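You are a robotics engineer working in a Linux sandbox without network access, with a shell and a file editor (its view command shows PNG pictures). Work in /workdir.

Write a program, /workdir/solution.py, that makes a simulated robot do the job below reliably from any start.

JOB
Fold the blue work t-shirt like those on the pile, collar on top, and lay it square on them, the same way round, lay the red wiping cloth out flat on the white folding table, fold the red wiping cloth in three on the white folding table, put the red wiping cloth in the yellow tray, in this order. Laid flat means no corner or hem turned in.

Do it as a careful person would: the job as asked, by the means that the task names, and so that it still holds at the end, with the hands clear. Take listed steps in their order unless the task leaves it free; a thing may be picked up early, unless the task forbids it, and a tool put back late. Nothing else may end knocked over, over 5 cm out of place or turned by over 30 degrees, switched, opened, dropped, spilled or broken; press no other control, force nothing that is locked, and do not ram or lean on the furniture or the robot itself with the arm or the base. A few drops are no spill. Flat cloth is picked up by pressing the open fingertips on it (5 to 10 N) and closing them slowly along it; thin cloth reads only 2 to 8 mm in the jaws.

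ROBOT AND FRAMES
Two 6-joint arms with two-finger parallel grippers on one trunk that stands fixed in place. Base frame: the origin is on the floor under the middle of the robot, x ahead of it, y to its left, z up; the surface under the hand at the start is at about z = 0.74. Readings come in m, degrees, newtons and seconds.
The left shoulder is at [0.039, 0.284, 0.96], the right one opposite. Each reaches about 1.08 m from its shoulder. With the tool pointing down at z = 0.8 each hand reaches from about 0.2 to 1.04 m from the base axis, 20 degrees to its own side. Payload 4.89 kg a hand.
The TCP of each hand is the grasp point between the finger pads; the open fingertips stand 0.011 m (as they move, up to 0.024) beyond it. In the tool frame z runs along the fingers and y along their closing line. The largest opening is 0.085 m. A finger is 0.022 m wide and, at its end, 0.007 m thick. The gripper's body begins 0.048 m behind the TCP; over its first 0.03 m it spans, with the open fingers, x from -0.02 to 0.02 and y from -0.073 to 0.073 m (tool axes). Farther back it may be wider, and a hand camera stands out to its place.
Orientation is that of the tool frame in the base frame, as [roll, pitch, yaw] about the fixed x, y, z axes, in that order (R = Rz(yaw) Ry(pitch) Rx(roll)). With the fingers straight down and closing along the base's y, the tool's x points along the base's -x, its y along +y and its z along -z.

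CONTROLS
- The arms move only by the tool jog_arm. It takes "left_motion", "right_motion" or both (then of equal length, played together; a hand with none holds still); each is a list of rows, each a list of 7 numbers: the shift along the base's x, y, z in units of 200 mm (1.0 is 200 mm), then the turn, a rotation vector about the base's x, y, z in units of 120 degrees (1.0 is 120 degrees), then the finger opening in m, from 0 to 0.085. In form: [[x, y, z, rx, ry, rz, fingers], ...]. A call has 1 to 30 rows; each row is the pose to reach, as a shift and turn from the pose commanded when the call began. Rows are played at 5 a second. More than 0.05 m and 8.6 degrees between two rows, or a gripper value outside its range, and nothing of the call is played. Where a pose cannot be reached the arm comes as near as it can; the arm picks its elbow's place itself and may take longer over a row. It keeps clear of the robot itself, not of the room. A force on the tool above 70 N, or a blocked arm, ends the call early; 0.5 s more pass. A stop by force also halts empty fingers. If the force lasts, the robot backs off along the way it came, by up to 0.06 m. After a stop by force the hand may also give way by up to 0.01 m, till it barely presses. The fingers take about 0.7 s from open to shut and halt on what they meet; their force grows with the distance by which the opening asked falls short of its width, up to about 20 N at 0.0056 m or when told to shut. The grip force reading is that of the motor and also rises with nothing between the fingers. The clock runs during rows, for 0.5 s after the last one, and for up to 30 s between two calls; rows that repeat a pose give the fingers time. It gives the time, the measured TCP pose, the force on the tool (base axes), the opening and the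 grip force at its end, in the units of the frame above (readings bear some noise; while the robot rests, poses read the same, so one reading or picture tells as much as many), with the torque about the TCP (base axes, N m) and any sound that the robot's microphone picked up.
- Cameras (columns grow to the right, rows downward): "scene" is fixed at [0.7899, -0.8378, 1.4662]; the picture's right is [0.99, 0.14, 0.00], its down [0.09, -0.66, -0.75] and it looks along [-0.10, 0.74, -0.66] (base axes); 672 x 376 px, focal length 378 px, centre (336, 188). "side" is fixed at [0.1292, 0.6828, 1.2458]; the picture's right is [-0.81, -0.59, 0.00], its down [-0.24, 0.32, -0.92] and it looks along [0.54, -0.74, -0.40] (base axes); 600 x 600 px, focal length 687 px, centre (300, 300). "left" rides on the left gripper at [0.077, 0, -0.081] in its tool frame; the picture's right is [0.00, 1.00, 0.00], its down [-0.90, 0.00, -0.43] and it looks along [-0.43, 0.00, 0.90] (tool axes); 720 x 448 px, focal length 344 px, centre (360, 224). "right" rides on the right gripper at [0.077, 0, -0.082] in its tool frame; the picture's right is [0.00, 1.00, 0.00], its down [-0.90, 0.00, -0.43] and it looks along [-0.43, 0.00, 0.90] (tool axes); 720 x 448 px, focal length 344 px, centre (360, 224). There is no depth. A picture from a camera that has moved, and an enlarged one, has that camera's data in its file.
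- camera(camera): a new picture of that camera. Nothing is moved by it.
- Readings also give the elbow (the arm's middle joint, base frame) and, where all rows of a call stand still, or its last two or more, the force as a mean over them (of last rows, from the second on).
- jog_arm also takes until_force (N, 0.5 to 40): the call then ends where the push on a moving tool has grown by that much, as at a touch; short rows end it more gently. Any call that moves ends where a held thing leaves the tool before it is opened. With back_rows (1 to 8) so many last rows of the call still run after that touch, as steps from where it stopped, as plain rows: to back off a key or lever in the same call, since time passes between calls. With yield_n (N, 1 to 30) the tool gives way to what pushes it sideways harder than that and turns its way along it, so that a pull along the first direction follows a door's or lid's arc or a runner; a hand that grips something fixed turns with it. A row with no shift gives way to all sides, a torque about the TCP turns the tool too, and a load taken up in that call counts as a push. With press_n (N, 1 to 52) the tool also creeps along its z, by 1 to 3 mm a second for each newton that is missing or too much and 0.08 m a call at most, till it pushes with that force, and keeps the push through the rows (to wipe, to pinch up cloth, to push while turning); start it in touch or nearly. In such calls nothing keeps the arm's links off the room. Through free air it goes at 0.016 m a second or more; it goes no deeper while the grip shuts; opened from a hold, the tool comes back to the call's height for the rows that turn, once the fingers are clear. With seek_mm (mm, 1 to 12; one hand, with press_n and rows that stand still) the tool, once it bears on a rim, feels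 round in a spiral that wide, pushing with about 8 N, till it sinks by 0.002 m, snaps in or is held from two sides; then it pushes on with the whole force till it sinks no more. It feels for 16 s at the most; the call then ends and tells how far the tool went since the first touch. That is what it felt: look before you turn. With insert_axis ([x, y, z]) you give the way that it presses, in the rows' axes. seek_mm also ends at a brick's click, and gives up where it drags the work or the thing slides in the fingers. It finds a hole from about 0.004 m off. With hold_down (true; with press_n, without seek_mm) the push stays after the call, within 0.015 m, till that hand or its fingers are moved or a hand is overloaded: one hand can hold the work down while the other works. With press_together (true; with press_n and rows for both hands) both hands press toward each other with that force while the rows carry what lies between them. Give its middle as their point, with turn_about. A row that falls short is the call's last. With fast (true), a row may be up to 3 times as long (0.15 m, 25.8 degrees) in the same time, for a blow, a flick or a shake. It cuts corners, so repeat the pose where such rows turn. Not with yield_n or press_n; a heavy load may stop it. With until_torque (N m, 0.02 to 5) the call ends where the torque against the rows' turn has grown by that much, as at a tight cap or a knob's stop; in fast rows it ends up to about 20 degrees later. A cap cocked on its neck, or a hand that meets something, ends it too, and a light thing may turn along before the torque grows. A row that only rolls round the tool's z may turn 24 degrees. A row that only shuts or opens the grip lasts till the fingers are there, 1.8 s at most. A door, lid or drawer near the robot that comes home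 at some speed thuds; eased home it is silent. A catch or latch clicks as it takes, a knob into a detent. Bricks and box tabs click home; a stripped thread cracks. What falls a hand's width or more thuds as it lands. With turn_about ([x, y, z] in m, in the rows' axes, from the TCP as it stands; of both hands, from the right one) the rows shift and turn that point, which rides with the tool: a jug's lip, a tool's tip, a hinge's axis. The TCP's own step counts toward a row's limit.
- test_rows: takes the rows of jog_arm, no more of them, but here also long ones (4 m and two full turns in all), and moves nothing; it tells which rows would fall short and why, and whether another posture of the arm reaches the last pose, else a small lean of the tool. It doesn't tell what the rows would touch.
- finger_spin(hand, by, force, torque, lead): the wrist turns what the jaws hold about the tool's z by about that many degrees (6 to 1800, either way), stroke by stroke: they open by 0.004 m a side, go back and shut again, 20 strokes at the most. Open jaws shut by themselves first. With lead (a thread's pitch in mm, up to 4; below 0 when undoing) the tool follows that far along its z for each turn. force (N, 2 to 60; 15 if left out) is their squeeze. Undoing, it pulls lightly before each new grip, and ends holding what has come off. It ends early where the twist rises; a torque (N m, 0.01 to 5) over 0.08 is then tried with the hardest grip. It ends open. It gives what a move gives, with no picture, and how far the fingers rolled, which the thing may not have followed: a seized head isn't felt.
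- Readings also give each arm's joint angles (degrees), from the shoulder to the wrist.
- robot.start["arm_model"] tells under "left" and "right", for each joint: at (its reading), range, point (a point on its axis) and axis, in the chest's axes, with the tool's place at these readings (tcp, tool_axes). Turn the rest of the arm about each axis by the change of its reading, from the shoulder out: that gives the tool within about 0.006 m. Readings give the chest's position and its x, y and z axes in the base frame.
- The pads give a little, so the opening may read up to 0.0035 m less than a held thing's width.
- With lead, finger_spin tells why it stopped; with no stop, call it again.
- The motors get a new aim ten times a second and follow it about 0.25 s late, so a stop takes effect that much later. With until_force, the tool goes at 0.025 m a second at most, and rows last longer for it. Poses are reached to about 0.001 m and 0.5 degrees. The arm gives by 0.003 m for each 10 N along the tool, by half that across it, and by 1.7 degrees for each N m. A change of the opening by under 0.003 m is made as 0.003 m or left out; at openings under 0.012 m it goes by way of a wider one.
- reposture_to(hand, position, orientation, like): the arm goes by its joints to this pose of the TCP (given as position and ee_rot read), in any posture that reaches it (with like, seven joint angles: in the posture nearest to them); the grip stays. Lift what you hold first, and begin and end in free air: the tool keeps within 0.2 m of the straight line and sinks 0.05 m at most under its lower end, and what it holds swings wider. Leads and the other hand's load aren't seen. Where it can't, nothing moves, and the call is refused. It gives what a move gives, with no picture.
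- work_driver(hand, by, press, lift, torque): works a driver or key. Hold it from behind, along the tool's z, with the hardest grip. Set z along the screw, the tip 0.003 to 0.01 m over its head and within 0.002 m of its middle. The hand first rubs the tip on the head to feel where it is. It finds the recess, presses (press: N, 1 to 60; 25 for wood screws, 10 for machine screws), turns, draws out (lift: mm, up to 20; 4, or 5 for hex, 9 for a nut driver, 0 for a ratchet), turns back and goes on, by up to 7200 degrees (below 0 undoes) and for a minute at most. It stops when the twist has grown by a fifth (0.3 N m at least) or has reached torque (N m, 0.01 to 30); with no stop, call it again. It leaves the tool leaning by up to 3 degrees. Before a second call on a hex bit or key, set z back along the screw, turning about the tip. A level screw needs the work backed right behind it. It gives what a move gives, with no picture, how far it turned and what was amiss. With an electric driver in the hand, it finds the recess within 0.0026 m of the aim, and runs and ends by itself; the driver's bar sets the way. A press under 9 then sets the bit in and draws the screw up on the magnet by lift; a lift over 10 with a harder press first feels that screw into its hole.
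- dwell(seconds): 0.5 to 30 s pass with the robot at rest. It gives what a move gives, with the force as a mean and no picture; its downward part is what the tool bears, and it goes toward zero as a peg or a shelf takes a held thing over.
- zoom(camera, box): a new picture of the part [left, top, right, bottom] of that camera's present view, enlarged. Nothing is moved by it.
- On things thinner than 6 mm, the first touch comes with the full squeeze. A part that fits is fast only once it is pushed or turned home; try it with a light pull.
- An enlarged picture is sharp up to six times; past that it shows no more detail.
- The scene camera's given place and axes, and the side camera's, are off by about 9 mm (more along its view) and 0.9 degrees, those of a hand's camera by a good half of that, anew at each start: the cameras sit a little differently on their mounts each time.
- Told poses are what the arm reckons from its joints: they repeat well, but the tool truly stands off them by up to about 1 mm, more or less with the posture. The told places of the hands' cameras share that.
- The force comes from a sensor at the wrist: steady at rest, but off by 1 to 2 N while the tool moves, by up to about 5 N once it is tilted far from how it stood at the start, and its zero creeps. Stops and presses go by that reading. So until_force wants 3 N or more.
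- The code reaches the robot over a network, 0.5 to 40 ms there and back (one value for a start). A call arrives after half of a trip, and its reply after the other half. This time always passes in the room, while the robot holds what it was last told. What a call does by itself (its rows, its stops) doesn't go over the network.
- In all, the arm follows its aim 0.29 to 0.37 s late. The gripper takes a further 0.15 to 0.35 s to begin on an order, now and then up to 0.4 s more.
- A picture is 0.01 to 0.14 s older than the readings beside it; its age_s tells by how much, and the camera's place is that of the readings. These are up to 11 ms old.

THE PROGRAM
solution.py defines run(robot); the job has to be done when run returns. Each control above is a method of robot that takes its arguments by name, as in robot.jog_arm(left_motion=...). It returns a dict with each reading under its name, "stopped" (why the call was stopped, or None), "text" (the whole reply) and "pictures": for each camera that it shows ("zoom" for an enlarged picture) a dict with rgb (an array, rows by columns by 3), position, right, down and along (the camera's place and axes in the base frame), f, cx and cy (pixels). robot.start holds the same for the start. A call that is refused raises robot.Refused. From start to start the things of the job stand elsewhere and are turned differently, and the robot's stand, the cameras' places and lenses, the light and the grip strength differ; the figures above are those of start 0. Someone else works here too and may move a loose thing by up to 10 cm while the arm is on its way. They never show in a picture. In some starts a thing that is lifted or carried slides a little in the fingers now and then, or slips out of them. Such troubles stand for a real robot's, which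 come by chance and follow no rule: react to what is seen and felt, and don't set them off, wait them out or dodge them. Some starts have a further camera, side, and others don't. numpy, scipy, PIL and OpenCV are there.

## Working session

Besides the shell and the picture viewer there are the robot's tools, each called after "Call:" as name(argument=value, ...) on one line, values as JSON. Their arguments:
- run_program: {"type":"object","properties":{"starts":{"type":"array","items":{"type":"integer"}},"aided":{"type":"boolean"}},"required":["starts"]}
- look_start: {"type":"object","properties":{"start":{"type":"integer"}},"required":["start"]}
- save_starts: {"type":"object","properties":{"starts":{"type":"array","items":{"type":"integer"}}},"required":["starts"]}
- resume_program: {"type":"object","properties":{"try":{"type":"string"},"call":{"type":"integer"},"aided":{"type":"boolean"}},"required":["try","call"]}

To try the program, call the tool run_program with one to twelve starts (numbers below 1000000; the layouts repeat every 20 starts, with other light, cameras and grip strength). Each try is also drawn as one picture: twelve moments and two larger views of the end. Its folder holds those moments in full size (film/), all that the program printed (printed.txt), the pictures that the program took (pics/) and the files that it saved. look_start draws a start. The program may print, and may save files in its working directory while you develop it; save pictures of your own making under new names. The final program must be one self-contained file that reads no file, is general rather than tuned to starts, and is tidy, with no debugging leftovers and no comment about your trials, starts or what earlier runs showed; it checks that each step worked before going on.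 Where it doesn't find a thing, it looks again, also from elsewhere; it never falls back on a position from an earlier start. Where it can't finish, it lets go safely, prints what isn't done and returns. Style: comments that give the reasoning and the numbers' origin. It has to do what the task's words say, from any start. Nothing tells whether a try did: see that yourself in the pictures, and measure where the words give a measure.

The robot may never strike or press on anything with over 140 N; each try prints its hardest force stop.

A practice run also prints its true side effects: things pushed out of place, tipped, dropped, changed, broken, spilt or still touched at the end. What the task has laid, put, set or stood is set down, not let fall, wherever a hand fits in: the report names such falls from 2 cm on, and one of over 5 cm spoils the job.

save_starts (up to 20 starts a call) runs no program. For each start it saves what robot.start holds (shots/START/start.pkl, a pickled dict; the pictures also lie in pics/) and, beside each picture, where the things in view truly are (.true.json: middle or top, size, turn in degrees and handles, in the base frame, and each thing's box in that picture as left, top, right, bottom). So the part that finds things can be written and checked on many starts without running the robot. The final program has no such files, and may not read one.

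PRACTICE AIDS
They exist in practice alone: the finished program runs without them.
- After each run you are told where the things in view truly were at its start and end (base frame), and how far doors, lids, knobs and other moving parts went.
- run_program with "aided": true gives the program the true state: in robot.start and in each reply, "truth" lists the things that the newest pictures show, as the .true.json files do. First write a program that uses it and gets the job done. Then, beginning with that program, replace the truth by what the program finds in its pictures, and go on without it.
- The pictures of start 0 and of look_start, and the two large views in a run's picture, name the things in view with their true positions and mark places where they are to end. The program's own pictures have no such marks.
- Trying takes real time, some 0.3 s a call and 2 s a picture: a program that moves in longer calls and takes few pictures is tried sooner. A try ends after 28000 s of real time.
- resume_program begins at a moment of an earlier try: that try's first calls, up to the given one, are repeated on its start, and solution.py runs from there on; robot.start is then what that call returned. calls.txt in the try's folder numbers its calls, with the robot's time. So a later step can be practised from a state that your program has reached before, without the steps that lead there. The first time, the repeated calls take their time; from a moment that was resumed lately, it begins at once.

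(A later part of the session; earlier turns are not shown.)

```bash
cd /workdir/dev; cat src/b_sight.py; cat src/c_shirt.py
```

```text
# ---------------------------------------------------------------------------- seeing

# Pictures are projected on a map of level cells that covers all that the arms can reach.
CELL = 0.002
MAP_X, MAP_Y = np.meshgrid(np.arange(0.1, 1.2, CELL), np.arange(-0.85, 0.95, CELL), indexing="ij")
MAP = np.dstack([MAP_X, MAP_Y])
CAMERA = np.array([0.077, 0.0, -0.081 - TIP])   # a hand camera's place from the fingertips, tool axes

Box = namedtuple("Box", "frame length width")   # a rectangle about its middle; length runs along u


def disc(radius):
    size = 2 * int(round(radius / CELL)) + 1
    return cv2.getStructuringElement(cv2.MORPH_ELLIPSE, (size, size))


def grown(mask, by):
    return cv2.dilate(mask.astype(np.uint8), disc(by)) > 0


def opened(mask, radius):
    """The mask without its parts that are narrower than twice the radius."""
    return cv2.morphologyEx(mask.astype(np.uint8), cv2.MORPH_OPEN, disc(radius)) > 0


def area(mask):
    return np.count_nonzero(mask) * CELL ** 2


def patches(mask, least):
    """The mask's connected parts of at least the area `least`, the largest first."""
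    labels, _ = ndimage.label(mask)
    sizes = np.bincount(labels.ravel())[1:] * CELL ** 2
    return [labels == k + 1 for k in np.argsort(-sizes) if sizes[k] >= least]


def cell_of(points):
    """Row and column on the map of points on the table."""
    cells = np.round((np.asarray(points)[..., :2] - MAP[0, 0]) / CELL).astype(int)
    return np.clip(cells[..., 0], 0, MAP.shape[0] - 1), np.clip(cells[..., 1], 0, MAP.shape[1] - 1)


class View:
    """One picture of a hand camera, sorted into colours."""

    def __init__(self, hand, picture):
        self.hand, self.picture = hand, picture
        image = cv2.GaussianBlur(picture["rgb"].astype(np.float32), (0, 0), 0.8) + 6   # 6: quiets dark grain
        light = image.mean(axis=2)
        pale = image.max(axis=2) < 1.45 * image.min(axis=2)
        # The white table is the brightest pale thing in view. Colour ratios against it don't depend
        # on exposure, cast or shade; each limit lies about halfway between the thing and the table.
        white = np.median(image[pale & (light >= np.percentile(light[pale], 75))], axis=0)
        red, green, blue = np.log(image / white).transpose(2, 0, 1)
        self.light = light / white.mean()
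        self.colour = {"blue": blue - red > 0.22,
                       "red": (red - green > 0.33) & (green - blue < 0.4 * (red - green)),
                       "yellow": (green - blue > 0.65) & (red - green < 0.35)}
        # The hand's own fingers are dark and rise from the picture's lower edge, by a third of it.
        fingers = (self.light < 0.6) & ~np.any(list(self.colour.values()), axis=0)
        fingers[:int(0.6 * len(fingers))] = False
        fingers = cv2.morphologyEx(fingers.astype(np.uint8), cv2.MORPH_OPEN, np.ones((9, 9), np.uint8))
        self.clear = cv2.dilate(fingers, np.ones((15, 15), np.uint8)) == 0

    def camera(self, error):
        """The camera's true place and axes, given the error (shift, turn) of its mount."""
        axes = np.array([self.picture[name] for name in ("right", "down", "along")])
        return self.picture["position"] + error[:3] @ axes, Rotation.from_rotvec(error[3:]).as_matrix() @ axes

    def pixels(self, points, error):
        place, axes = self.camera(error)
        seen = (points - place) @ axes.T
        centre = np.array([self.picture["cx"], self.picture["cy"]]) - 0.5
        return centre + self.picture["f"] * seen[..., :2] / np.maximum(seen[..., 2:], 1e-3)

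    def points(self, pixels, height, error):
        place, axes = self.camera(error)
        centre = np.array([self.picture["cx"], self.picture["cy"]]) - 0.5
        rays = np.c_[(pixels - centre) / self.picture["f"], np.ones(len(pixels))] @ axes
        return place + rays * (TABLE + height - place[2]) / np.minimum(rays[:, 2:], -1e-3)


class Eyes:
    """Takes pictures with the hand cameras and lays them on the map."""

    def __init__(self, arms):
        self.arms = arms
        self.error = {hand: np.zeros(6) for hand in HANDS}

    @staticmethod
    def viewpoint(xy, height, yaw, lean=-10):
        """The pose with the camera `height` over xy.

        The camera looks 25 degrees ahead of the fingers and the part of its picture that they leave
        free is centred 15 degrees back, so at a lean of -10 that part lies right below it.
        """
        turn = tool(yaw, lean)
        return Pose(at(xy, height) - turn.apply(CAMERA), turn, OPEN)

    @classmethod
    def toward(cls, hand, xy, height):
        """A viewpoint on xy from the hand's own side: above it, or as near to that as the arm easily gets."""
        way = xy - SHOULDERS[hand]
        back = max(0, np.linalg.norm(way) - 0.61)
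        return cls.viewpoint(xy - back * heading(bearing(way)), height, bearing(way),
                             np.degrees(np.arctan2(back, height)) - 17)

    def shoot(self, hand):
        reply = self.arms.robot.camera(camera=hand)
        tell(reply)  # DEV
        return View(hand, reply["pictures"][hand])

    def look(self, **poses):
        # The repeated pose lets the arm settle: a picture is older than the readings beside it.
        self.arms.move(**{hand: [pose, pose] for hand, pose in poses.items()})
        return [self.shoot(hand) for hand in poses]

    def project(self, view, images, height):
        """The images, which belong to the view, as they lie on the map at this height; 0 outside it."""
        cells = np.dstack([MAP, np.full(MAP.shape[:2], TABLE + height)])
        pixels = view.pixels(cells, self.error[view.hand]).astype(np.float32)
        return [cv2.remap(image.astype(np.float32), pixels, None, cv2.INTER_LINEAR) for image in images]

    def chart(self, views, colour, height):
        """Where most of the views that see a cell show this colour, and which cells any of them sees."""
        votes, seen = sum(np.array(self.project(view, [view.colour[colour] & view.clear, view.clear], height))
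                          for view in views)
        return (votes > seen / 2) & (seen > 0.5), seen > 0.5

    def find(self, colour, near, height, name):
        """The largest patch of a colour, seen whole by the right hand's camera, and that view.

        It looks at `near` first, then closer at a patch that is cut off, else over the rest of the table.
        """
        elsewhere = [np.array(xy) for xy in ((0.55, -0.3), (0.85, -0.35), (0.8, 0.05), (0.5, 0.1), (0.55, -0.55))]
        for _ in range(8):
            view, = self.look(right=self.toward("right", near, 0.54))
            mask, seen = self.chart([view], colour, height)
            # Leads, labels and the prints on the shirts are thinner or smaller than this.
            bodies = patches(opened(ndimage.binary_fill_holes(mask), 0.01), 0.008)
            if bodies:
                patch = next(part for part in patches(ndimage.binary_fill_holes(mask), 0) if part[bodies[0]].any())
                middle = MAP[patch].mean(axis=0)
                if seen[grown(patch, 0.006)].all() or np.linalg.norm(middle - near) < 0.03:
                    return patch, view
                near = middle
            elif elsewhere:
                near = elsewhere.pop(0)
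        raise Unfinished(name + " can't be seen")

    def calibrate(self, views, flat):
        """Finds the mounts' errors that make the views agree on the blue outlines inside `flat`."""
        fields, outlines = [], []
        for view in views:
            blue = view.colour["blue"]
            field = ndimage.distance_transform_edt(blue) - ndimage.distance_transform_edt(~blue)
            fields.append(ndimage.gaussian_filter(field - 0.5 * np.sign(field), 1))
            inner = ndimage.binary_erosion(view.clear, iterations=6)
            pixels = np.argwhere((field == 1) & inner)[::6, ::-1].astype(float)
            outlines.append(pixels[flat[cell_of(view.points(pixels, 0.002, np.zeros(6)))]])

        def sample(image, pixels):
            return ndimage.map_coordinates(image, pixels.T[::-1], order=1)

        def carried(i, j, pixels, errors):
            error = dict(zip(HANDS, errors.reshape(2, 6)))
            return views[j].pixels(views[i].points(pixels, 0.002, error[views[i].hand]), error[views[j].hand])

        def misfit(errors, pairs):
            gaps = [sample(fields[j], carried(i, j, pixels, errors)) - sample(fields[i], pixels)
                    for i, j, pixels in pairs]
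            # The mounts are said to be off by about 5 mm and 0.5 degrees.
            return np.concatenate(gaps + [errors / np.tile([0.005] * 3 + [0.009] * 3, 2)])

        errors = np.zeros(12)
        for leeway in (20, 5):   # pixels: first what the given mounts allow, then only close matches
            pairs = []
            for i, j in np.argwhere(~np.eye(len(views), dtype=bool)):
                there = carried(i, j, outlines[i], errors)
                inner = ndimage.binary_erosion(views[j].clear, iterations=leeway)
                match = (sample(inner.astype(float), there) > 0.99) & (abs(sample(fields[j], there)) < leeway)
                pairs.append((i, j, outlines[i][match]))
            errors = least_squares(misfit, errors, args=(pairs,), loss="soft_l1", f_scale=leeway / 8,
                                   x_scale=0.005, max_nfev=20).x
        self.error = dict(zip(HANDS, errors.reshape(2, 6)))


def fit_box(mask, yaw=0.0, spread=20):
    """The smallest rectangle round the mask that is turned by at most `spread` from `yaw`."""
    points = MAP[mask & ~ndimage.binary_erosion(mask)]
    boxes = []
    for angle in yaw + np.arange(-spread, spread + 0.1, 0.25):
        frame = Frame((0, 0), angle)
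        (u0, u1), (v0, v1) = (np.percentile(along, [2, 98]) for along in frame.local(points))
        boxes.append(Box(Frame(frame.place((u0 + u1) / 2, (v0 + v1) / 2), angle), u1 - u0 + CELL, v1 - v0 + CELL))
    return min(boxes, key=lambda box: box.length * box.width)


def garments(eyes, views, height):
    """The blue garments on the map with their prints filled in, and the middles of their yellow prints."""
    blue, _ = eyes.chart(views, "blue", height)
    yellow, _ = eyes.chart(views, "yellow", height)
    whole = opened(ndimage.binary_fill_holes(blue), 0.004)
    prints = [MAP[patch].mean(axis=0) for patch in patches(ndimage.binary_fill_holes(yellow & whole), 0.001)]
    return whole, prints


def mirrored(mask, frame):
    """The mask mirrored about the frame's u axis."""
    u, v = frame.local(MAP)
    return mask[cell_of(frame.origin + u[..., None] * frame.u - v[..., None] * frame.v)]


def find_flat_shirt(eyes, views):
    """The spread shirt's footprint and a frame on its middle line, with u toward the collar.

    The pile may touch the shirt, so the shirt is taken as what is symmetric about its own print.
    """
    whole, prints = garments(eyes, views, 0.002)
    depth = ndimage.distance_transform_edt(whole) * CELL
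    # A print on the pile is at most half the pile's width from its edge, the spread shirt's much more.
    prints = [middle for middle in prints if depth[cell_of(middle)] > 0.17]
    if not prints:
        return None
    middle = max(prints, key=lambda point: depth[cell_of(point)])
    points = MAP[whole][::17]

    def symmetry(frame):
        u, v = frame.local(points)
        return whole[cell_of(frame.origin + np.outer(u, frame.u) - np.outer(v, frame.v))].sum()

    frame = max((Frame(middle, yaw) for yaw in np.arange(-45, 45, 0.25)), key=symmetry)
    shirt = patches(opened(whole & grown(mirrored(whole, frame), 0.006), 0.01), 0.2)
    return (shirt[0], frame) if shirt else None


# ---------------------------------------------------------------------------- the shirt

FRINGE = 0.003      # a colour's outline falls about a pixel and half a cell inside the true edge
PILE_RIM = 0.03     # height of the pile's outline; seen from above, 1 cm of error is 2 % in size
# Both hands can serve a pile that is this far ahead and no farther left: the right arm reaches over
# its far edge, and at its near edge the left hand stays clear of its own shoulder.
PILE_X, PILE_Y = 0.515, 0.38
RIGHT_REST = Pose(np.array([0.38, -0.28, TABLE + 0.25]), tool(), OPEN)


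def survey(eyes):
    """Six views of the table, three from each camera, turned so that the mounts' errors show."""
    views = []
    for yaw, left, right in ((0, (0.48, 0.30), (0.48, -0.25)),
                             (80, (0.62, 0.45), (0.62, -0.08)),
                             (155, (0.74, 0.22), (0.72, -0.28))):
        views += eyes.look(left=eyes.viewpoint(left, 0.56, -yaw, -15), right=eyes.viewpoint(right, 0.56, yaw, -15))
    eyes.arms.move(left=eyes.viewpoint((0.6, 0.4), 0.56, -90), right=eyes.viewpoint((0.5, -0.25), 0.45, 60))
    return views


def find_pile(eyes, views, shirt=None):
    """The pile's rectangle; `shirt` is a footprint to leave out."""
    whole, prints = garments(eyes, views, PILE_RIM)
    if shirt is not None:
        whole &= ~shirt
    for patch in patches(opened(whole, 0.015), 0.05):
        box = fit_box(patch)
        if box.length < 0.5 and any(patch[cell_of(middle)] for middle in prints):
            return Box(box.frame, box.length + 2 * FRINGE, box.width + 2 * FRINGE)
    return None


def look_at_pile(eyes, near, shirt=None):
    for aside in (0, 0.05):
        views = eyes.look(left=eyes.viewpoint(near + [0, aside], 0.6, -90, -13))
        pile = find_pile(eyes, views, shirt)
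        if pile:
            note('pile', pile.frame.origin, pile.frame.yaw, pile.length, pile.width)  # DEV
            return pile
    raise Unfinished("the pile can't be seen")


class Outline:
    """A shirt that lies along the frame's u axis, measured from its footprint."""

    def __init__(self, mask, frame):
        self.mask, self.frame = mask, frame
        self.u, self.v = frame.local(MAP[mask])
        self.hem = np.percentile(self.u, 0.5) - FRINGE
        self.top = self.u.max()

    def edge(self, side, u):
        """v of the left (side 1) or right (side -1) edge at u."""
        return side * (np.max(side * self.v[abs(self.u - u) < 0.01]) + FRINGE)

    def ends(self, v):
        """u of the hem and of the shoulder on the lengthwise line at v."""
        line = self.u[abs(self.v - v) < 0.006]
        return line.min() - FRINGE, line.max() + FRINGE


def look_at_shirt(eyes, shirt, pile):
    """The shirt as it lies now; the frame's middle line runs through its print."""
    middle = shirt.frame.place((shirt.hem + shirt.top) / 2, 0.03)
    views = eyes.look(left=eyes.viewpoint(middle, 0.56, -90, -13), right=RIGHT_REST)[:1]
    whole, prints = garments(eyes, views, 0.004)
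    u, v = pile.frame.local(MAP)
    whole &= (abs(u) > pile.length / 2 + 0.015) | (abs(v) > pile.width / 2 + 0.015)
    mask = patches(opened(whole, 0.006), 0.1)[0]
    middle = [point for point in prints if mask[cell_of(point)]][0]
    now = Outline(mask, Frame(middle, shirt.frame.yaw))
    note('shirt', middle, 'hem', now.hem, 'top', now.top, 'edges', np.array([[now.edge(s, now.hem + k) for k in (0.03, 0.15, 0.3, 0.45, 0.55, 0.62)] for s in (-1, 1)]), say=True)  # DEV
    return now


def tuck_side(arms, shirt, side, near_v, far_v, draw=0.0):
    """Folds one side under, along the line from near_v at the hem to far_v at the shoulder.

    Both ends of the line are pinched, raised inward at 45 degrees till the flap hangs free, and
    brought back the same way: the flap is laid down first and the body on it, so the print stays on
    top and the shirt never has to be turned over. Then the shirt is drawn outward by `draw`.
    """
    frame = shirt.frame
    near = at(frame.place(shirt.ends(near_v)[0] + 0.03, near_v), 0.005)
    far = at(frame.place(shirt.ends(far_v)[1] - 0.04, far_v), 0.005)
    along, outward = np.r_[frame.u, 0], side * np.r_[frame.v, 0]

    # The hands lean apart along the line and roll apart across it, so that the arms pass each other.
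    def far_turn(roll):
        return tool(frame.yaw, 30, roll)

    def near_turn(roll):
        return tool(frame.yaw, -30, roll)

    def station(far_in, far_up, far_roll, near_in, near_up, near_roll):
        a, b = far - far_in * outward + far_up * UP, near - near_in * outward + near_up * UP
        across = (a - b) - ((a - b) @ along) * along
        spare = np.sqrt((np.linalg.norm(far - near) + 0.004) ** 2 - across @ across) - (a - b) @ along
        return Pose(a + spare / 2 * along, far_turn(far_roll)), Pose(b - spare / 2 * along, near_turn(near_roll))

    left, right = touching(far, far_turn(0), 0.05), touching(near, near_turn(0), 0.05)
    arms.move(left=[left._replace(tip=far + [-0.15, 0.05, 0.3]), Pose(), left._replace(tip=left.tip + 0.03 * UP)],
              right=[right._replace(tip=near + [0, -0.08, 0.06]), right._replace(tip=right.tip + 0.02 * UP), Pose()])
    if not arms.pinch(left=left, right=right):
        raise Interrupted("the pinch is empty")
    far[2], near[2] = arms.tip("left")[2], arms.tip("right")[2]
    # The flap is 0.23 m wide at the sleeve and 0.11 m at the hem.
    way = [station(0.02, 0.04, -10, 0.015, 0.03, 20),
           station(0.08, 0.10, -25, 0.06, 0.07, 45),
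           station(0.21, 0.23, -30, 0.14, 0.15, 45),
           station(0.08, 0.10, -30, 0.07, 0.075, 45 if side < 0 else 25)]
    last_rolls = (-10, 25) if side < 0 else (-25, 0)
    way.append(station(0.02, 0.02, last_rolls[0], 0.02, 0.02, last_rolls[1]))
    # Leaning forward, the far hand reaches 1.02 m from its shoulder's axis.
    while draw > 0 and np.linalg.norm((far + (draw - 0.02) * outward)[:2] - SHOULDERS["left"]) > 1.02:
        draw -= 0.005
    if draw > 0.005:
        way.append(station(0.02 - draw, 0.02, last_rolls[0], 0.02 - draw, 0.02, last_rolls[1]))
    arms.move(step=0.04, left=[pair[0] for pair in way], right=[pair[1] for pair in way])
    far, near = arms.tip("left"), arms.tip("right")
    loose = [Pose(gap=0.035)] * 2
    arms.move(left=loose + [Pose(far + 0.02 * outward - 0.04 * along + 0.08 * UP), Pose(far + [-0.1, 0.03, 0.2])],
              right=loose + [Pose(near + 0.01 * outward + 0.035 * UP), Pose(near + [0, -0.15, 0.1])])


def draw_pile(arms, eyes, pile, goal, shirt):
    """Slides the pile to `goal` with the open fingertips pressed on it. Returns it and its height."""
    height = None
    for _ in range(4):
        shift = goal - pile.frame.origin
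        if height and abs(shift[0]) < 0.02 and -0.015 < shift[1] < 0.03:
            break
        over = touching(at(pile.frame.origin + 0.1 * shift, (height or 0.05) + 0.012), tool(-90), OPEN)
        arms.move(left=[over._replace(tip=over.tip + 0.06 * UP), over])
        arms.move(feel=dict(until_force=5), left=Pose(over.tip - 0.05 * UP))
        # Pressed with 12 N the pile holds to the fingertips better than to the table.
        arms.move(feel=dict(press_n=12), left=[Pose()] * 3)
        height = arms.tip("left")[2] - touching(at(goal, 0), tool(-90), OPEN).tip[2] + 0.002
        note('height', height)  # DEV
        arms.move(step=0.02, feel=dict(press_n=12), left=[Pose(arms.tip("left") + np.r_[shift, 0]), Pose()])
        arms.move(left=Pose(arms.tip("left") + 0.04 * UP))
        pile = look_at_pile(eyes, goal, grown(shirt.mask, 0.004))
    return pile, height


def lay_on_pile(arms, strip, pile, height):
    """Lifts the strip by its middle, so that it hangs doubled, and lays it on the pile toward the robot."""
    frame = strip.frame
    fold = strip.top - pile.length - 0.002
    middle = (strip.edge(1, fold) + strip.edge(-1, fold)) / 2
    spread = (strip.edge(1, fold) - strip.edge(-1, fold)) / 2 - 0.071
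    grips = {"left": touching(at(frame.place(fold, middle + spread), 0.009), tool(frame.yaw - 90, 15), 0.06),
             "right": touching(at(frame.place(fold, middle - spread), 0.009), tool(frame.yaw + 90, 30), 0.06)}
    arms.move(**{hand: [pose._replace(tip=pose.tip + 0.12 * UP), pose._replace(tip=pose.tip + 0.03 * UP)]
                 for hand, pose in grips.items()})
    if not arms.pinch(**grips):
        raise Interrupted("the pinch is empty")
    sides = {hand: frame.local(arms.tip(hand)[:2])[1] - middle for hand in HANDS}

    def station(base, u, v, up, roll):
        # The right hand points forward as it rises: only so does its arm reach that far.
        return (Pose(at(base.place(u, v + sides["left"] + 0.002), up), tool(base.yaw - 90, 15)),
                Pose(at(base.place(u, v + sides["right"] - 0.002), up), tool(base.yaw + 90, 30 + roll / 6, -roll)))

    far = pile.length / 2 + 0.012
    ahead = min(0.2, 0.76 - frame.place(fold, 0)[0])
    way = [station(frame, fold + 0.01, middle, 0.04, 0),
           station(frame, fold + ahead, middle, 0.37, 45),
           station(frame, fold + ahead, middle, height + pile.length + 0.02, 55),
           station(pile.frame, far, 0, height + pile.length + 0.02, 68)]
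    arms.move(step=0.04, left=[pair[0] for pair in way], right=[pair[1] for pair in way])
    arms.robot.camera(camera='side') if 'side' in arms.robot.start['pictures'] else 0  # DEV
    way = [station(pile.frame, far, 0, height + pile.length - 0.005, 68),
           station(pile.frame, far - 0.04, 0, height + pile.length - 0.055, 60),
           station(pile.frame, far - 0.2, 0, height + pile.length - 0.2, 27),
           station(pile.frame, -pile.length / 2 + 0.022, 0, height + 0.022, 0)]
    arms.move(step=0.04, left=[pair[0] for pair in way], right=[pair[1] for pair in way])
    back = np.r_[-0.015 * pile.frame.u, 0.08]
    arms.move(**{hand: [Pose(gap=0.035)] * 2 + [Pose(arms.tip(hand) + 0.005 * UP), Pose(arms.tip(hand) + back)]
                 for hand in HANDS})
    arms.move(right=RIGHT_REST, left=Pose(arms.tip("left") + [0.1, 0, 0.1]))


def push_pile(arms, pile, yaw, distance):
    """Pushes the pile along the heading `yaw` with the open fingertips against its foot."""
    ahead = heading(yaw)
    reach = abs(ahead @ pile.frame.u) * pile.length / 2 + abs(ahead @ pile.frame.v) * pile.width / 2
    # Leaning 15 degrees, the fingers touch only the bottom shirt, and the camera stands over the pile.
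    turn = tool(yaw % 360 - 180, -15)
    start = touching(at(pile.frame.origin - (reach + 0.045) * ahead, 0.005), turn, OPEN)
    end = start.tip + np.r_[(distance + 0.045 - 0.011) * ahead, 0]   # 0.011: half a finger's width
    arms.move(left=[start._replace(tip=start.tip + 0.12 * UP), start])
    arms.move(step=0.02, left=Pose(end))
    arms.move(left=[Pose(end - np.r_[0.025 * ahead, 0]), Pose(end + np.r_[-0.04 * ahead, 0.12])])


def return_pile(arms, eyes, pile, stack, home):
    """Pushes the pile back to the frame `home`; `stack` is its outline with the new shirt on it."""
    for _ in range(3):
        start = pile.frame.origin
        for yaw in (home.yaw + 180, home.yaw + 90):
            distance = (home.origin - pile.frame.origin) @ heading(yaw)
            if distance > 0.015:
                push_pile(arms, pile, yaw, distance)
                pile = pile._replace(frame=Frame(pile.frame.origin + distance * heading(yaw), home.yaw))
        before, stack = stack, look_at_pile(eyes, pile.frame.origin)
        pile = pile._replace(frame=Frame(start + stack.frame.origin - before.frame.origin, home.yaw))
        if np.linalg.norm(pile.frame.origin - home.origin) < 0.025:
            break
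    return pile


def fold_shirt(arms, eyes, views):
    mask, frame = find_flat_shirt(eyes, views)
    others = opened(garments(eyes, views, 0.002)[0] & ~grown(mask, 0.01), 0.02)
    eyes.calibrate(views, grown(mask, 0.03) & ~grown(others, 0.04))
    shirt = Outline(*find_flat_shirt(eyes, views))
    pile = find_pile(eyes, views, shirt.mask)
    pile = look_at_pile(eyes, pile.frame.origin, grown(shirt.mask, 0.004))
    note('shirt', shirt.frame.origin, shirt.frame.yaw, shirt.hem, shirt.top, 'pile', pile.frame.origin, pile.frame.yaw, pile.length, pile.width, say=True)  # DEV
    half = pile.width / 2 - 0.001
    table = shirt.frame
    draw = np.clip(shirt.frame.origin[1] + 2 * half + 0.05 - PILE_Y, 0.03, 0.12)
    tuck_side(arms, shirt, -1, -half + 0.002, -half + 0.007, draw)
    shirt = look_at_shirt(eyes, shirt, pile)
    tuck_side(arms, shirt, 1, half + 0.002, half - 0.005, 0.02)
    shirt = look_at_shirt(eyes, shirt, pile)
    pile = look_at_pile(eyes, pile.frame.origin, grown(shirt.mask, 0.004))
    home = pile.frame
    beside = MAP[shirt.mask]
    beside = beside[abs(beside[:, 0] - PILE_X) < pile.length / 2, 1].max() + half + 0.02
    goal = np.array([max(PILE_X, home.origin[0]), beside])
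    pile, height = draw_pile(arms, eyes, pile, goal, shirt)
    lay_on_pile(arms, shirt, pile, height)
    note('before', pile.frame.origin, pile.frame.yaw, pile.length, pile.width, say=True)  # DEV
    stack = look_at_pile(eyes, pile.frame.origin)
    note('after', stack.frame.origin, stack.frame.yaw, stack.length, stack.width, say=True)  # DEV
    eyes.look(right=Pose(at(pile.frame.origin + [-0.02, -0.33], 0.11), tool(90, 45), OPEN))  # DEV
    arms.move(right=RIGHT_REST)  # DEV
    if P.get('stop'): return  # DEV
    pile = return_pile(arms, eyes, pile, stack, home)
    note('home', home.origin, home.yaw, 'now', pile.frame.origin, pile.frame.yaw, say=True)  # DEV
    return table
```

```bash
cd /workdir/dev; cat src/e_tray.py src/f_run.py src/z_dev.py; echo ------; cat e3.py; echo -----; cat e11.py; echo ----; cat e10.py; echo; sed -n '/^def brush_corners/,/^def [a-z]/p' ../runs/069_start14/solution.py
```

```text
def fold_in_three(arms, box):
    """Folds the flat cloth like a Z: its far third is carried over the middle one onto the near one."""
    frame, half = box.frame, box.width / 2 - 0.042
    third = (box.length + 2 * FRINGE) / 3
    arms.pinch_from_above(**abreast(frame, box.length / 2 - (box.length + box.width) / 6 - 0.001, half, 0.005, 0.05))
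    # The pinched line swings round the lower crease. It is 0.024 m short of a third away from it,
    # since that much of the middle layer is inside the fingers; leaning, they lay this ridge down too.
    crease, radius = -third / 2 + 0.008, third - 0.024
    arc = ((0.7, 0.5 * radius, 0), (0, 0.85 * radius, -12), (-0.7, 0.6 * radius, -23), (-1, 0.018, -35))
    arms.follow(*[abreast(frame, crease + ahead * radius, half + 0.001, up, tilt=tilt) for ahead, up, tilt in arc],
                step=0.02)
    out = {hand: arms.tip(hand) - 0.04 * arms.turn(hand).apply(UP) for hand in HANDS}
    arms.move(**{hand: [Pose(gap=0.035)] * 3 + [Pose(out[hand]), Pose(out[hand] + 0.08 * UP)] for hand in HANDS})


def is_third(strip, flat, least_fill):
    """Whether the strip is rectangular, as long as the flat cloth was wide and about a third as deep."""
    depth, width = sorted(strip.box[1:])
    return fill(strip) > least_fill and abs(width - flat.width) < 0.025 and 0.29 < depth / flat.length < 0.45


def look_at_tray(eyes, near):
    """The tray's rim as a rectangle whose length points ahead or to the left."""
    box = fit_box(eyes.find("yellow", near, TRAY_RIM, "the tray")[0], 45, 90)
    if box.length < box.width:
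        box = Box(Frame(box.frame.origin, box.frame.yaw + 90), box.width, box.length)
    box = box._replace(frame=Frame(box.frame.origin, (box.frame.yaw + 45) % 180 - 45))
    note('tray', box.frame.origin, box.frame.yaw, box.length, box.width, say=True)  # DEV
    return box


def slide_tray(arms, eyes, tray, goal):
    """Takes the tray by the middle of a long wall and slides it to `goal`. Returns it as it is seen then."""
    for _ in range(4):
        shift = goal - tray.frame.origin
        if np.linalg.norm(shift) < 0.02:
            return tray
        # The narrow opening keeps the inner finger off a cloth in the tray.
        grip = touching(at(tray.frame.place(0, tray.width / 2 - 0.002), TRAY_RIM / 2), tool(tray.frame.yaw), 0.026)
        arms.move(right=from_above(grip))
        arms.move(feel=dict(until_force=5), right=grip)
        if arms.tip("right")[2] < grip.tip[2] + 0.004:
            arms.move(right=[Pose(gap=0), Pose()])
        if arms.holds("right"):
            with suppress(Interrupted):
                arms.move(step=0.025, right=[Pose(arms.tip("right") + np.r_[shift, 0]), Pose()])
        arms.move(right=[Pose(gap=0.026), Pose(), Pose(arms.tip("right") + 0.1 * UP)])
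        tray = look_at_tray(eyes, tray.frame.origin + arms.tip("right")[:2] - grip.tip[:2])
    raise Unfinished("the tray can't be slid")


def dock_for(tray, strip):
    """Where both hands reach into the tray: to the strip's right if the tray points ahead, else beyond the strip."""
    clear = 0.03 + sum(abs(box.frame.u) * box.length / 2 + abs(box.frame.v) * box.width / 2 for box in (tray, strip))
    if tray.frame.yaw < 45:
        return np.array([min(tray.frame.origin[0], 0.68), strip.frame.origin[1] - clear[1]])
    return np.array([strip.frame.origin[0] + clear[0], -0.1])


def lay_in_tray(arms, strip, tray):
    """Lifts the strip by its far edge, lets it hang and draws it out along the tray's floor."""
    frame, half = strip.frame, strip.width / 2 - 0.04
    depth = strip.length + 2 * FRINGE
    # The outer finger stands on the table and pushes the lower crease up with the top layer. Three
    # layers doubled read over 7 mm; with less, the lower ones would fall out.
    for gap in (0.065, 0.072, 0.08):
        edge = depth / 2 + 0.006 - gap / 2
        grips = abreast(frame, edge, half, 0.008, gap, tilt=2)
        arms.pinch_from_above(**grips)
        note('gaps', arms.gap('left'), arms.gap('right'), say=True)  # DEV
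        if min(map(arms.gap, HANDS)) > 0.007 or gap == 0.08:
            break
        arms.follow(*[abreast(frame, edge + 0.015 * share, half, 0.012, gap * share) for share in (0.3, 0.6, 1)],
                    abreast(frame, edge, half, 0.04, gap))
    turned = tray.frame.yaw < 45
    goal = Frame(tray.frame.origin, tray.frame.yaw + (90 if turned else -90))
    goal = Frame(goal.place(-0.016, 0), goal.yaw)   # the ridge in the fingers unfolds by that much

    def station(place, u, up, gap=None):
        # One behind the other, the hands lean apart to let the arms pass.
        return abreast(place, u, half + 0.001, up, gap, lean=8 * turned)

    way = [Frame(frame.origin + share * (goal.origin - frame.origin), frame.yaw + share * (goal.yaw - frame.yaw))
           for share in (0.25, 0.5, 0.75, 1)]
    start, hanging = -depth / 2 + 0.015, depth + 0.006 - gap + TRAY_FLOOR
    arms.follow(station(frame, edge - 0.02, 0.04), station(frame, -0.03, depth + 0.04),
                *[station(place, start, depth + TRAY_RIM + 0.02) for place in way], step=0.03)
    arms.follow(station(goal, start, hanging + 0.02), station(goal, start + 0.025, hanging - 0.005),
                station(goal, edge - 0.01, 0.03 + TRAY_FLOOR), station(goal, edge, 0.012 + TRAY_FLOOR), step=0.02)
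    # The fingers ease outward as they open, just above the floor, so that the ridge spreads again.
    arms.follow(*[station(goal, edge + 0.015 * share, 0.012 + TRAY_FLOOR, gap * share)
                  for share in np.linspace(0.25, 1, 6)])
    arms.follow(*[{hand: Pose(arms.tip(hand) + up * UP) for hand in HANDS} for up in (0.02, 0.1)])


def is_inside(cloth, tray):
    u, v = tray.frame.local(MAP[cloth.mask])
    return abs(u).max() < tray.length / 2 and abs(v).max() < tray.width / 2


def put_in_tray(arms, eyes, strip, tray, spot):
    """Only both hands keep the fold, and the left one can't reach the tray: so it is slid near, then back."""
    tray = look_at_tray(eyes, tray.frame.origin)
    home = tray.frame.origin
    tray = slide_tray(arms, eyes, tray, dock_for(tray, strip))
    try:
        lay_in_tray(arms, look_at_cloth(eyes, strip.frame.origin).box, tray)
    except Interrupted as trouble:
        note('trouble', trouble, say=True)  # DEV
        arms.let_go()
    arms.move(left=rest("left", spot))
    return slide_tray(arms, eyes, look_at_tray(eyes, tray.frame.origin), home)


def tidy_cloth(arms, eyes, cloth_near, tray_near, spot, done):
    """Lays the cloth flat, folds it and puts it in the tray; starts over where the fold doesn't come out or last."""
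    tray = look_at_tray(eyes, tray_near)
    cloth = look_at_cloth(eyes, cloth_near)
    for tries_left in (3, 2, 1, 0):
        flat = flatten_cloth(arms, eyes, cloth, spot).box
        done.add(LAY_FLAT)
        try:
            fold_in_three(arms, flat)
        except Interrupted as trouble:
            note('trouble', trouble, say=True)  # DEV
            arms.let_go()
        arms.move(left=rest("left", spot))
        cloth = look_at_cloth(eyes, flat.frame.place(-flat.length / 3, 0))
        if not is_third(cloth, flat, 0.945 if tries_left > 1 else 0.9):
            continue
        done.add(FOLD_CLOTH)
        tray = put_in_tray(arms, eyes, cloth.box, tray, spot)
        cloth = look_at_cloth(eyes, tray.frame.origin)
        if is_inside(cloth, tray) and (is_third(cloth, flat, 0.82) or not tries_left):
            done.add(INTO_TRAY)
            return


# ---------------------------------------------------------------------------- the job

def first_guess(eyes, views, colour, otherwise):
    found = patches(opened(eyes.chart(views, colour, 0.02)[0], 0.01), 0.008)
    return MAP[found[0]].mean(axis=0) if found else otherwise


def run(robot):
    arms = Arms(robot)
    eyes = Eyes(arms)
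    done = set()
    try:
        views = survey(eyes)
        shirt = fold_shirt(arms, eyes, views)
        note('errors', repr({h: list(map(float, e.round(5))) for h, e in eyes.error.items()}))  # DEV
        done.add(FOLD_SHIRT)
        # Where the shirt's body lay, the table is free now; both hands work best straight ahead.
        spot = np.array([max(0.55, shirt.origin[0] - 0.232), np.clip(0, shirt.origin[1] - 0.15, shirt.origin[1] + 0.05)])
        tidy_cloth(arms, eyes, first_guess(eyes, views, "red", spot), first_guess(eyes, views, "yellow", spot), spot, done)
    except (Unfinished, Interrupted, robot.Refused) as trouble:
        print("Stopped:", trouble)
        import traceback; print(' | '.join('%s:%d' % (x.name, x.lineno) for x in traceback.extract_tb(trouble.__traceback__)[1:]))  # DEV
        note('errors', repr({h: list(map(float, e.round(5))) for h, e in eyes.error.items()}))  # DEV
        with suppress(Interrupted, robot.Refused):
            arms.let_go()
    for step in STEPS:
        if step not in done:
            print("Not done:", step)


import time as _time
_T = [_time.time()]
def note(*a, say=False):
    s = ' '.join(np.array2string(np.asarray(x), precision=3, suppress_small=True) if isinstance(x, (np.ndarray, float)) else str(x) for x in a)
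    with open('log.txt', 'a') as f:
        print(s, file=f)
    if say and not P.get("quiet"):
        print(s)
def trace(arms, part, feel):
    r = arms.reading; t = _time.time()
    extra = r['text'].split('chest axes')[1].split('\n', 1)[1:]
    note('%5.1f real %3.0f rows %2d' % (r['clock'], t - _T[0], len(next(iter(part.values()))) - 1),
         *['%s %s err %.3f F %s gap %.4f' % (h[0], arms.tip(h).round(3), np.linalg.norm(arms.tip(h) - p[-1].tip), r[h + '_wrist_force'], r[h + '_finger_gap']) for h, p in part.items()],
         feel or '', r['stopped'] or '', extra or '')
    _T[0] = t
P = dict(quiet=True, inset=0.03)
_last = {}
def tell(reply):
    for t in reply.get('truth') or []:
        if t['name'] in ('blue work t-shirt', 'red wiping cloth') or 'folded' in t['name'] or t['name'] == 'yellow tray':
            k = t['name'] + (str(t['centre'][2] > 0.76) if 'folded' in t['name'] else '')
            s = ' '.join('%s %s' % (n, t[n]) for n in ('centre', 'yaw', 'own_corners', 'corners', 'neck', 'top_z', 'lies_open') if n in t)
            if _last.get(k) != s:
                _last[k] = s; note('   TRUTH', t['name'][:9], s)
def variant():
    import os
    for k in range(100):
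        try: os.mkdir('/workdir/dev/var/%d' % k); return k
        except FileExistsError: pass
def load_errors(eyes, run=None):
    import glob, os
    start = os.getcwd().split('_')[-1]
    for d in sorted(glob.glob("/workdir/runs/*_%s" % start), reverse=True):
        try:
            e = eval([l for l in open(d + '/log.txt') if l.startswith('errors')][-1][7:])
            if any(e['left']): eyes.error = {h: np.array(x) for h, x in e.items()}; return
        except Exception: pass
    print('no calibration')
def shove(arms):
    t = [t for t in arms.robot.start['truth'] if t['name'] == 'blue work t-shirt'][0]['centre']
    tx, ty = t[0] - 0.013, t[1] + 0.002
    g = touching(at((tx, ty), 0.006), tool(-45), 0.06)
    arms.move(left=from_above(g), right=RIGHT_REST); arms.pinch(left=g)
    x = min(tx + 0.2, 0.82)
    arms.move(left=[Pose(at((tx, ty + 0.1), 0.42), tool(0, 30)), Pose(at((x, ty + 0.4), 0.42), tool(0, 40)), Pose(at((x, ty + 0.4), 0.1), tool(0, 10)), Pose(gap=OPEN), Pose(), Pose(), Pose(at((0.55, ty + 0.3), 0.25), tool())])
    return tx, ty
def guarded(f):
    def run(robot):
        arms = Arms(robot); eyes = Eyes(arms)
        try: f(arms, eyes)
        except Exception as e:
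            import traceback; print(' | '.join('%s:%d' % (x.name, x.lineno) for x in traceback.extract_tb(e.__traceback__)[1:]), repr(e))
        note('errors', repr({h: list(map(float, e.round(5))) for h, e in eyes.error.items()}))
    return run
------

@guarded
def run(arms, eyes):
    k = variant() % 2; note('variant', k); P['inset'] = (0.02, 0.035)[k]
    load_errors(eyes)
    tx,ty=shove(arms)
    spot = np.array([max(0.55,tx-0.067), np.clip(0,ty-0.15,ty+0.05)])
    done = set()
    tidy_cloth(arms, eyes, np.array([tx-0.12, ty-0.37]), np.array([tx+0.16, ty-0.53]), spot, done)
    print(len(done))
-----

@guarded
def run(arms, eyes):
    load_errors(eyes); P['quiet'] = False
    spot = np.array([0.63, 0.06])
    cloth = look_at_cloth(eyes, np.array([0.7, 0.05]))
    body, turn = take_hem(arms, *best_hem(cloth, cloth.box.frame.origin - [0.14, 0]))
    lay_out(arms, spot, -body, turn, False, False); arms.move(left=rest('left', spot))
    cloth = look_at_cloth(eyes, spot)
    for _ in range(2):
        cloth = wipe_corners(arms, eyes, cloth, spot)
        cloth = slide_round(arms, eyes, cloth, -cloth.box.frame.yaw, spot)
        if is_flat(cloth): break
----

@guarded
def run(arms, eyes):
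    k = variant() % 4
    P.update([dict(spread=0.073, ldraw=0.025), dict(spread=0.073, ldraw=0.012), dict(spread=0.078, ldraw=0.025), dict(spread=0.078, ldraw=0.012)][k],
             sh=0.003, hem=-0.006, lhem=-0.004, stop=True)
    note('variant', k, P)
    fold_shirt(arms, eyes, survey(eyes))

def brush_corners(arms, eyes, cloth, end, spot):
    """Strokes the shut fingertips outward over the two far (end 1) or near (-1) corners: tips turned up open."""
    box, strokes = cloth.box, {}
    for hand, side in SIDES.items():
        corner = box.frame.place(end * box.length / 2, side * box.width / 2)
        out = Frame(corner, box.frame.yaw + bearing((end, side)))
        turn = tool((out.yaw + 90) % 180 - 90)
        strokes[hand] = [Pose(at(out.place(along, 0), up), turn, 0.0)
                         for along, up in ((-0.07, 0.09), (-0.07, 0.03), (-0.07, 0.003), (0.04, 0.003), (0.04, 0.1))]
    for part, step in ((slice(2), ROW_STEP), (slice(2, 4), 0.015), (slice(4, 5), ROW_STEP)):
        arms.move(step, **{hand: stroke[part] for hand, stroke in strokes.items()})
    arms.move(left=rest("left", spot))
    return look_at_cloth(eyes, box.frame.origin)


def slide_round(arms, eyes, cloth, turn, goal):
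```

```bash
cd /workdir/runs; grep -l "left the tool" */log.txt | wc -l; ls | wc -l; grep -h -o "left the tool[^|]\{0,80\}" */log.txt | sort | uniq -c | sort -rn | head; for f in $(grep -l "left the tool" */log.txt); do echo "$f $(grep -n "left the tool" $f | cut -c1-150 | head -2 | tr '\n' '|')"; done | tail -40; cat ../dev/meas.py; cat ../dev/cl.py
```

```text
14
177
     17 left the tool; the commanded pose is now the measured one']
     13 left the tool; the commanded pose is now the measured one
      4 left the tool; the commanded pose is now the measured one ['stopped in row 1 (left hand): the
      2 left the tool; the commanded pose is now the measured one ['stopped in row 3 (right hand): th
      2 left the tool; the commanded pose is now the measured one ['stopped in row 1 (right hand): th
      1 left the tool; the commanded pose is now the measured one ['stops so far: 1\nstopped in row 1
      1 left the tool; the commanded pose is now the measured one ['stopped in row 5 (left hand): the
      1 left the tool; the commanded pose is now the measured one ['stopped in row 4 (right hand): th
      1 left the tool; the commanded pose is now the measured one ['stopped in row 4 (left hand): the
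      1 left the tool; the commanded pose is now the measured one ['stopped in row 3 (left hand): the
053_start15/log.txt 33: 58.0 real   4 rows  3 l [0.367 0.069 0.823] err 0.010 F [-0.5, 0.0, -0.4] gap 0.0693 r [ 0.405 -0.075  0.823] err 0.010 F [-0.1, -0.5, -0.4] gap 0|34:trouble stopped in row 3 (right hand): the held thing left the tool; the commanded pose is now the measured one|
059_start1/log.txt 37: 80.1 real   1 rows  1 l [0.522 0.335 0.792] err 0.006 F [0.1, -0.1, -0.5] gap 0.0853  stopped in row 1 (left hand): the held thing left the tool; |
061_start32/log.txt 36: 81.6 real   2 rows  1 l [0.534 0.412 0.793] err 0.005 F [-0.3, 0.8, 0.1] gap 0.0851  stopped in row 1 (left hand): the held thing left the tool; t|
064_start0/log.txt 145:267.4 real   4 rows  4 l [0.418 0.198 1.048] err 0.114 F [1.1, 0.1, -0.2] gap 0.0000 r [ 0.417 -0.074  1.047] err 0.114 F [0.6, 0.9, -0.3] gap 0.0|146:trouble stopped in row 1 (left hand): the held thing left the tool; the commanded pose is now the measured one|
064_start11/log.txt 18: 39.8 real   6 rows  4 l [0.379 0.13  1.047] err 0.132 F [-0.9, -0.4, -1.2] gap 0.0125 r [ 0.38  -0.105  1.048] err 0.133 F [-0.9, 0.4, 1.0] gap 0.|19:trouble stopped in row 1 (right hand): the held thing left the tool; the commanded pose is now the measured one|
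064_start12/log.txt 88:174.2 real  12 rows 14 l [0.483 0.193 0.749] err 0.001 F [1.2, -0.3, 0.0] gap 0.0025 r [ 0.484 -0.068  0.751] err 0.001 F [0.1, 0.8, -0.1] gap 0.00|89:trouble stopped in row 14 (right hand): the held thing left the tool; the commanded pose is now the measured one|
064_start2/log.txt 46: 98.9 real  17 rows 25 l [0.549 0.153 0.777] err 0.004 F [1.8, 1.2, -1.4] gap 0.0000  stopped in row 25 (left hand): the held thing left the tool; |47:trouble stopped in row 25 (left hand): the held thing left the tool; the commanded pose is now the measured one|
064_start3/log.txt 152:251.8 real   2 rows  3 l [0.687 0.213 0.813] err 0.020 F [-0.5, 1.0, -0.2] gap 0.0704 r [0.698 0.034 0.812] err 0.023 F [0.0, 0.0, -1.2] gap 0.068|
064_start8/log.txt 18: 38.0 real   4 rows 14 l [ 0.497 -0.118  0.779] err 0.263 F [0.2, 0.2, -0.3] gap 0.0000  stopped in row 5 (left hand): the held thing left the tool|19:trouble stopped in row 5 (left hand): the held thing left the tool; the commanded pose is now the measured one|
066_start0/log.txt 44: 79.2 real   4 rows  4 l [0.758 0.185 1.048] err 0.127 F [1.8, -1.9, -0.5] gap 0.0022 r [ 0.757 -0.061  1.047] err 0.127 F [0.1, 1.4, 0.7] gap 0.00|45:trouble stopped in row 1 (right hand): the held thing left the tool; the commanded pose is now the measured one|
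066_start4/log.txt 127:233.9 real   5 rows  4 l [0.38  0.152 1.048] err 0.110 F [-0.5, -0.3, 0.6] gap 0.0000 r [ 0.379 -0.129  1.047] err 0.109 F [-0.1, -0.4, -0.9] gap |128:trouble stopped in row 1 (left hand): the held thing left the tool; the commanded pose is now the measured one|
066_start8/log.txt 47: 94.3 real   3 rows 10 l [0.538 0.079 0.84 ] err 0.278 F [0.8, 0.4, -1.3] gap 0.0024 r [ 0.508 -0.076  0.84 ] err 0.298 F [0.6, -1.7, -0.9] gap 0.0|48:trouble stopped in row 4 (right hand): the held thing left the tool; the commanded pose is now the measured one|
067_start19/log.txt 190:383.9 real   4 rows 11 l [0.643 0.178 0.833] err 0.353 F [0.1, -0.3, -0.9] gap 0.0004 r [0.612 0.006 0.833] err 0.332 F [-0.6, -0.7, 0.4] gap 0.00|191:trouble stopped in row 3 (left hand): the held thing left the tool; the commanded pose is now the measured one|
067_start22/log.txt 758:1395.8 real   4 rows 25 l [ 0.431 -0.046  0.852] err 0.242 F [0.2, 0.2, 0.0] gap 0.0000  stopped in row 4 (left hand): the held thing left the too|759:trouble stopped in row 4 (left hand): the held thing left the tool; the commanded pose is now the measured one|
import sys,glob,re; sys.path.insert(0,'/workdir/dev')
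from oview import *
for d in sys.argv[1:]:
    L=open(d+'/log.txt').read()
    m=re.findall(r'before \[ *([-\d.]+) +([-\d.]+) *\] ([-\d.]+)',L)
    if not m: continue
    b=list(map(float,m[-1])); best=None
    for f in sorted(glob.glob(d+'/pics/*left.png')):
        if np.hypot(*(load(f)['position'][:2]-b[:2]))<0.006: best=f
    im=crop(best,b[0],b[1],0.787,0.24,0.001).astype(float)+6; im[:20]=200
    M=np.log(im[...,0]/im[...,2]); bg=np.median(M[22:60]); M=(M-bg)>0.25
    from scipy import ndimage
    lab,n=ndimage.label(ndimage.binary_opening(M,iterations=2)); M=ndimage.binary_fill_holes(lab==np.argmax(np.bincount(lab.ravel())[1:])+1)
    i,j=np.nonzero(M); x=0.24-i*0.001; y=0.24-j*0.001; c,s=np.cos(np.radians(b[2])),np.sin(np.radians(b[2])); u=x*c+y*s; v=-x*s+y*c
    us=(-0.16,-0.1,0,0.07,0.12)
    e=[(v[abs(u-k)<0.008].max()*1000,v[abs(u-k)<0.008].min()*1000) for k in us]
    st=re.findall(r'edges \[\[(.*?)\]\s*\[(.*?)\]\]',L,re.S)[-1]; w=np.array(st[1].split(),float)-np.array(st[0].split(),float)
    g=re.findall(r"gap ([\d.]+) r .* gap ([\d.]+) \{'press_n': 7",L)[2]
    var=re.findall(r"variant (\d)?.*?'spread': ([\d.]+)",L)
    print(d[5:],var[0] if var else '','strip',(w*1000).round().astype(int)[[0,1,2,3,5]],'gaps',*g,'| L',*['%d'%a for a,_ in e],'R',*['%d'%-a for _,a in e],'u %d %d'%(u.min()*1000,u.max()*1000))
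import sys,re,itertools
import numpy as np
def dent(c):
    "per-corner displacement (mm) inward from a 0.297 x 0.264 rectangle fitted on the best three"
    c=np.array(c)[:,:2]; m=c.mean(0); c=c[np.argsort(np.arctan2(*(c-m).T[::-1]))]
    best=None
    for a,b in ((0.2975,0.2625),(0.2625,0.2975)):
        r=np.array([[-a,-b],[a,-b],[a,b],[-a,b]])/2
        for idx in itertools.combinations(range(4),3):
            idx=list(idx); p=c[idx]-c[idx].mean(0); q=r[idx]-r[idx].mean(0)
            t=np.arctan2((q[:,0]*p[:,1]-q[:,1]*p[:,0]).sum(),(q*p).sum()); R=np.array([[np.cos(t),-np.sin(t)],[np.sin(t),np.cos(t)]])
            d=np.linalg.norm((r-r[idx].mean(0))@R.T+c[idx].mean(0)-c,axis=1)
            if best is None or d.sum()<best.sum(): best=d
    return round(1000*best.max())
for d in sys.argv[1:]:
    out=[]; op=''; dn=''
    for l in open(d+'/log.txt'):
        if 'TRUTH red' in l:
            op=re.findall(r'lies_open ([\d.]+)',l); op=op[0] if op else ''
            dn=dent(eval(re.findall(r'own_corners (\[\[.*?\]\])',l)[0]))
        m=re.match(r'cloth .*area 0\.0(\d+) box \S+ (\S+) (\S+) fill (\S+) shade (\S+) corners ?(.*)',l)
        if m:
            c=m[6].split(); out.append('%s'%m[1]+(('c%s'%c[3] if len(c)>3 else 'c-') if int(m[1])>725 else '')+('f%d'%round(100*float(m[4])) if 200<int(m[1])<300 and max(float(m[2]),float(m[3]))>0.25 else '')+('(%s)'%dn if op and int(m[1])>725 else ''))
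        elif l.startswith('apart'): out.append('L'+('+' if l.split()[3][0]!='-' else '-')+l.split()[1][2:4])
        elif l.startswith('smooth'): out.append('S')
        elif l.startswith('flip'): out.append('F')
        elif l.startswith('variant'): out.append('v'+l.split()[1])
        elif l.startswith('trouble'): out.append('!'+('slip' if 'left the tool' in l else 'empty' if 'empty' in l else re.sub(r'stopped in row \d+','',l[8:]).strip()[:32])+'!')
        elif l.startswith('gaps'): out.append('g'+'/'.join(str(round(1000*float(x))) for x in l.split()[1:]))
    print(d.split('/')[-1][4:],*out)
```

```bash
cd /workdir/runs; python3 - <<'E'
import glob,re
import numpy as np
n=0
for f in sorted(glob.glob('*/log.txt')):
    L=open(f).read().split('\n')
    pos=[]
    for l in L:
        m=re.match(r'tray \[ *([-\d.]+) +([-\d.]+) *\]',l)
        if m: pos.append(np.array([float(m[1]),float(m[2])]))
    if len(pos)>1:
        n+=1
        d=np.linalg.norm(pos[1]-pos[0])
        if d>0.012: print(f,pos[:3])
print(n)
# first cloth pinch empty?
for f in sorted(glob.glob('*/log.txt')):
    t=open(f).read()
    if 'empty' in t: print(f, t.count('empty'), end='; ')
E
ls 057_start110; cat 057_start110/printed.txt; grep -n "shirt \[\|edges\|^pile\|before\|after\|home" -A0 057_start110/log.txt | cut -c1-250
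```

```text
041_start14/log.txt [array([ 0.885, -0.42 ]), array([ 0.699, -0.3  ]), array([ 0.883, -0.424])]
042_start14/log.txt [array([ 0.885, -0.42 ]), array([ 0.678, -0.273]), array([ 0.678, -0.273])]
20
057_start107/log.txt 1; 064_start12/log.txt 1; 064_start6/log.txt 11; 064_start8/log.txt 10; 066_start10/log.txt 1; 066_start7/log.txt 1; calls.txt
film
film.png
log.txt
pics
printed.txt
solution.py
6:pile [0.482 0.575] 4.25 0.359 0.286
7:shirt [0.77  0.162] 0.25 -0.471 0.226 pile [0.482 0.575] 4.25 0.359 0.286
--
14:shirt [0.768 0.05 ] hem -0.471 top 0.22 edges [[-0.125 -0.139 -0.14  -0.139 -0.123 -0.098]
--
22:shirt [0.769 0.075] hem -0.468 top 0.219 edges [[-0.146 -0.142 -0.141 -0.144 -0.144 -0.144]
--
25:pile [0.482 0.575] 4.25 0.358 0.285
--
33:pile [0.514 0.381] 4.5 0.358 0.287
--
41:before [0.514 0.381] 4.5 0.358 0.287
--
43:pile [0.506 0.375] 4.5 0.374 0.301
44:after [0.506 0.375] 4.5 0.374 0.301
--
54:pile [0.46  0.569] 5.25 0.377 0.303
55:home [0.482 0.575] 4.25 now [0.468 0.575] 4.25
```

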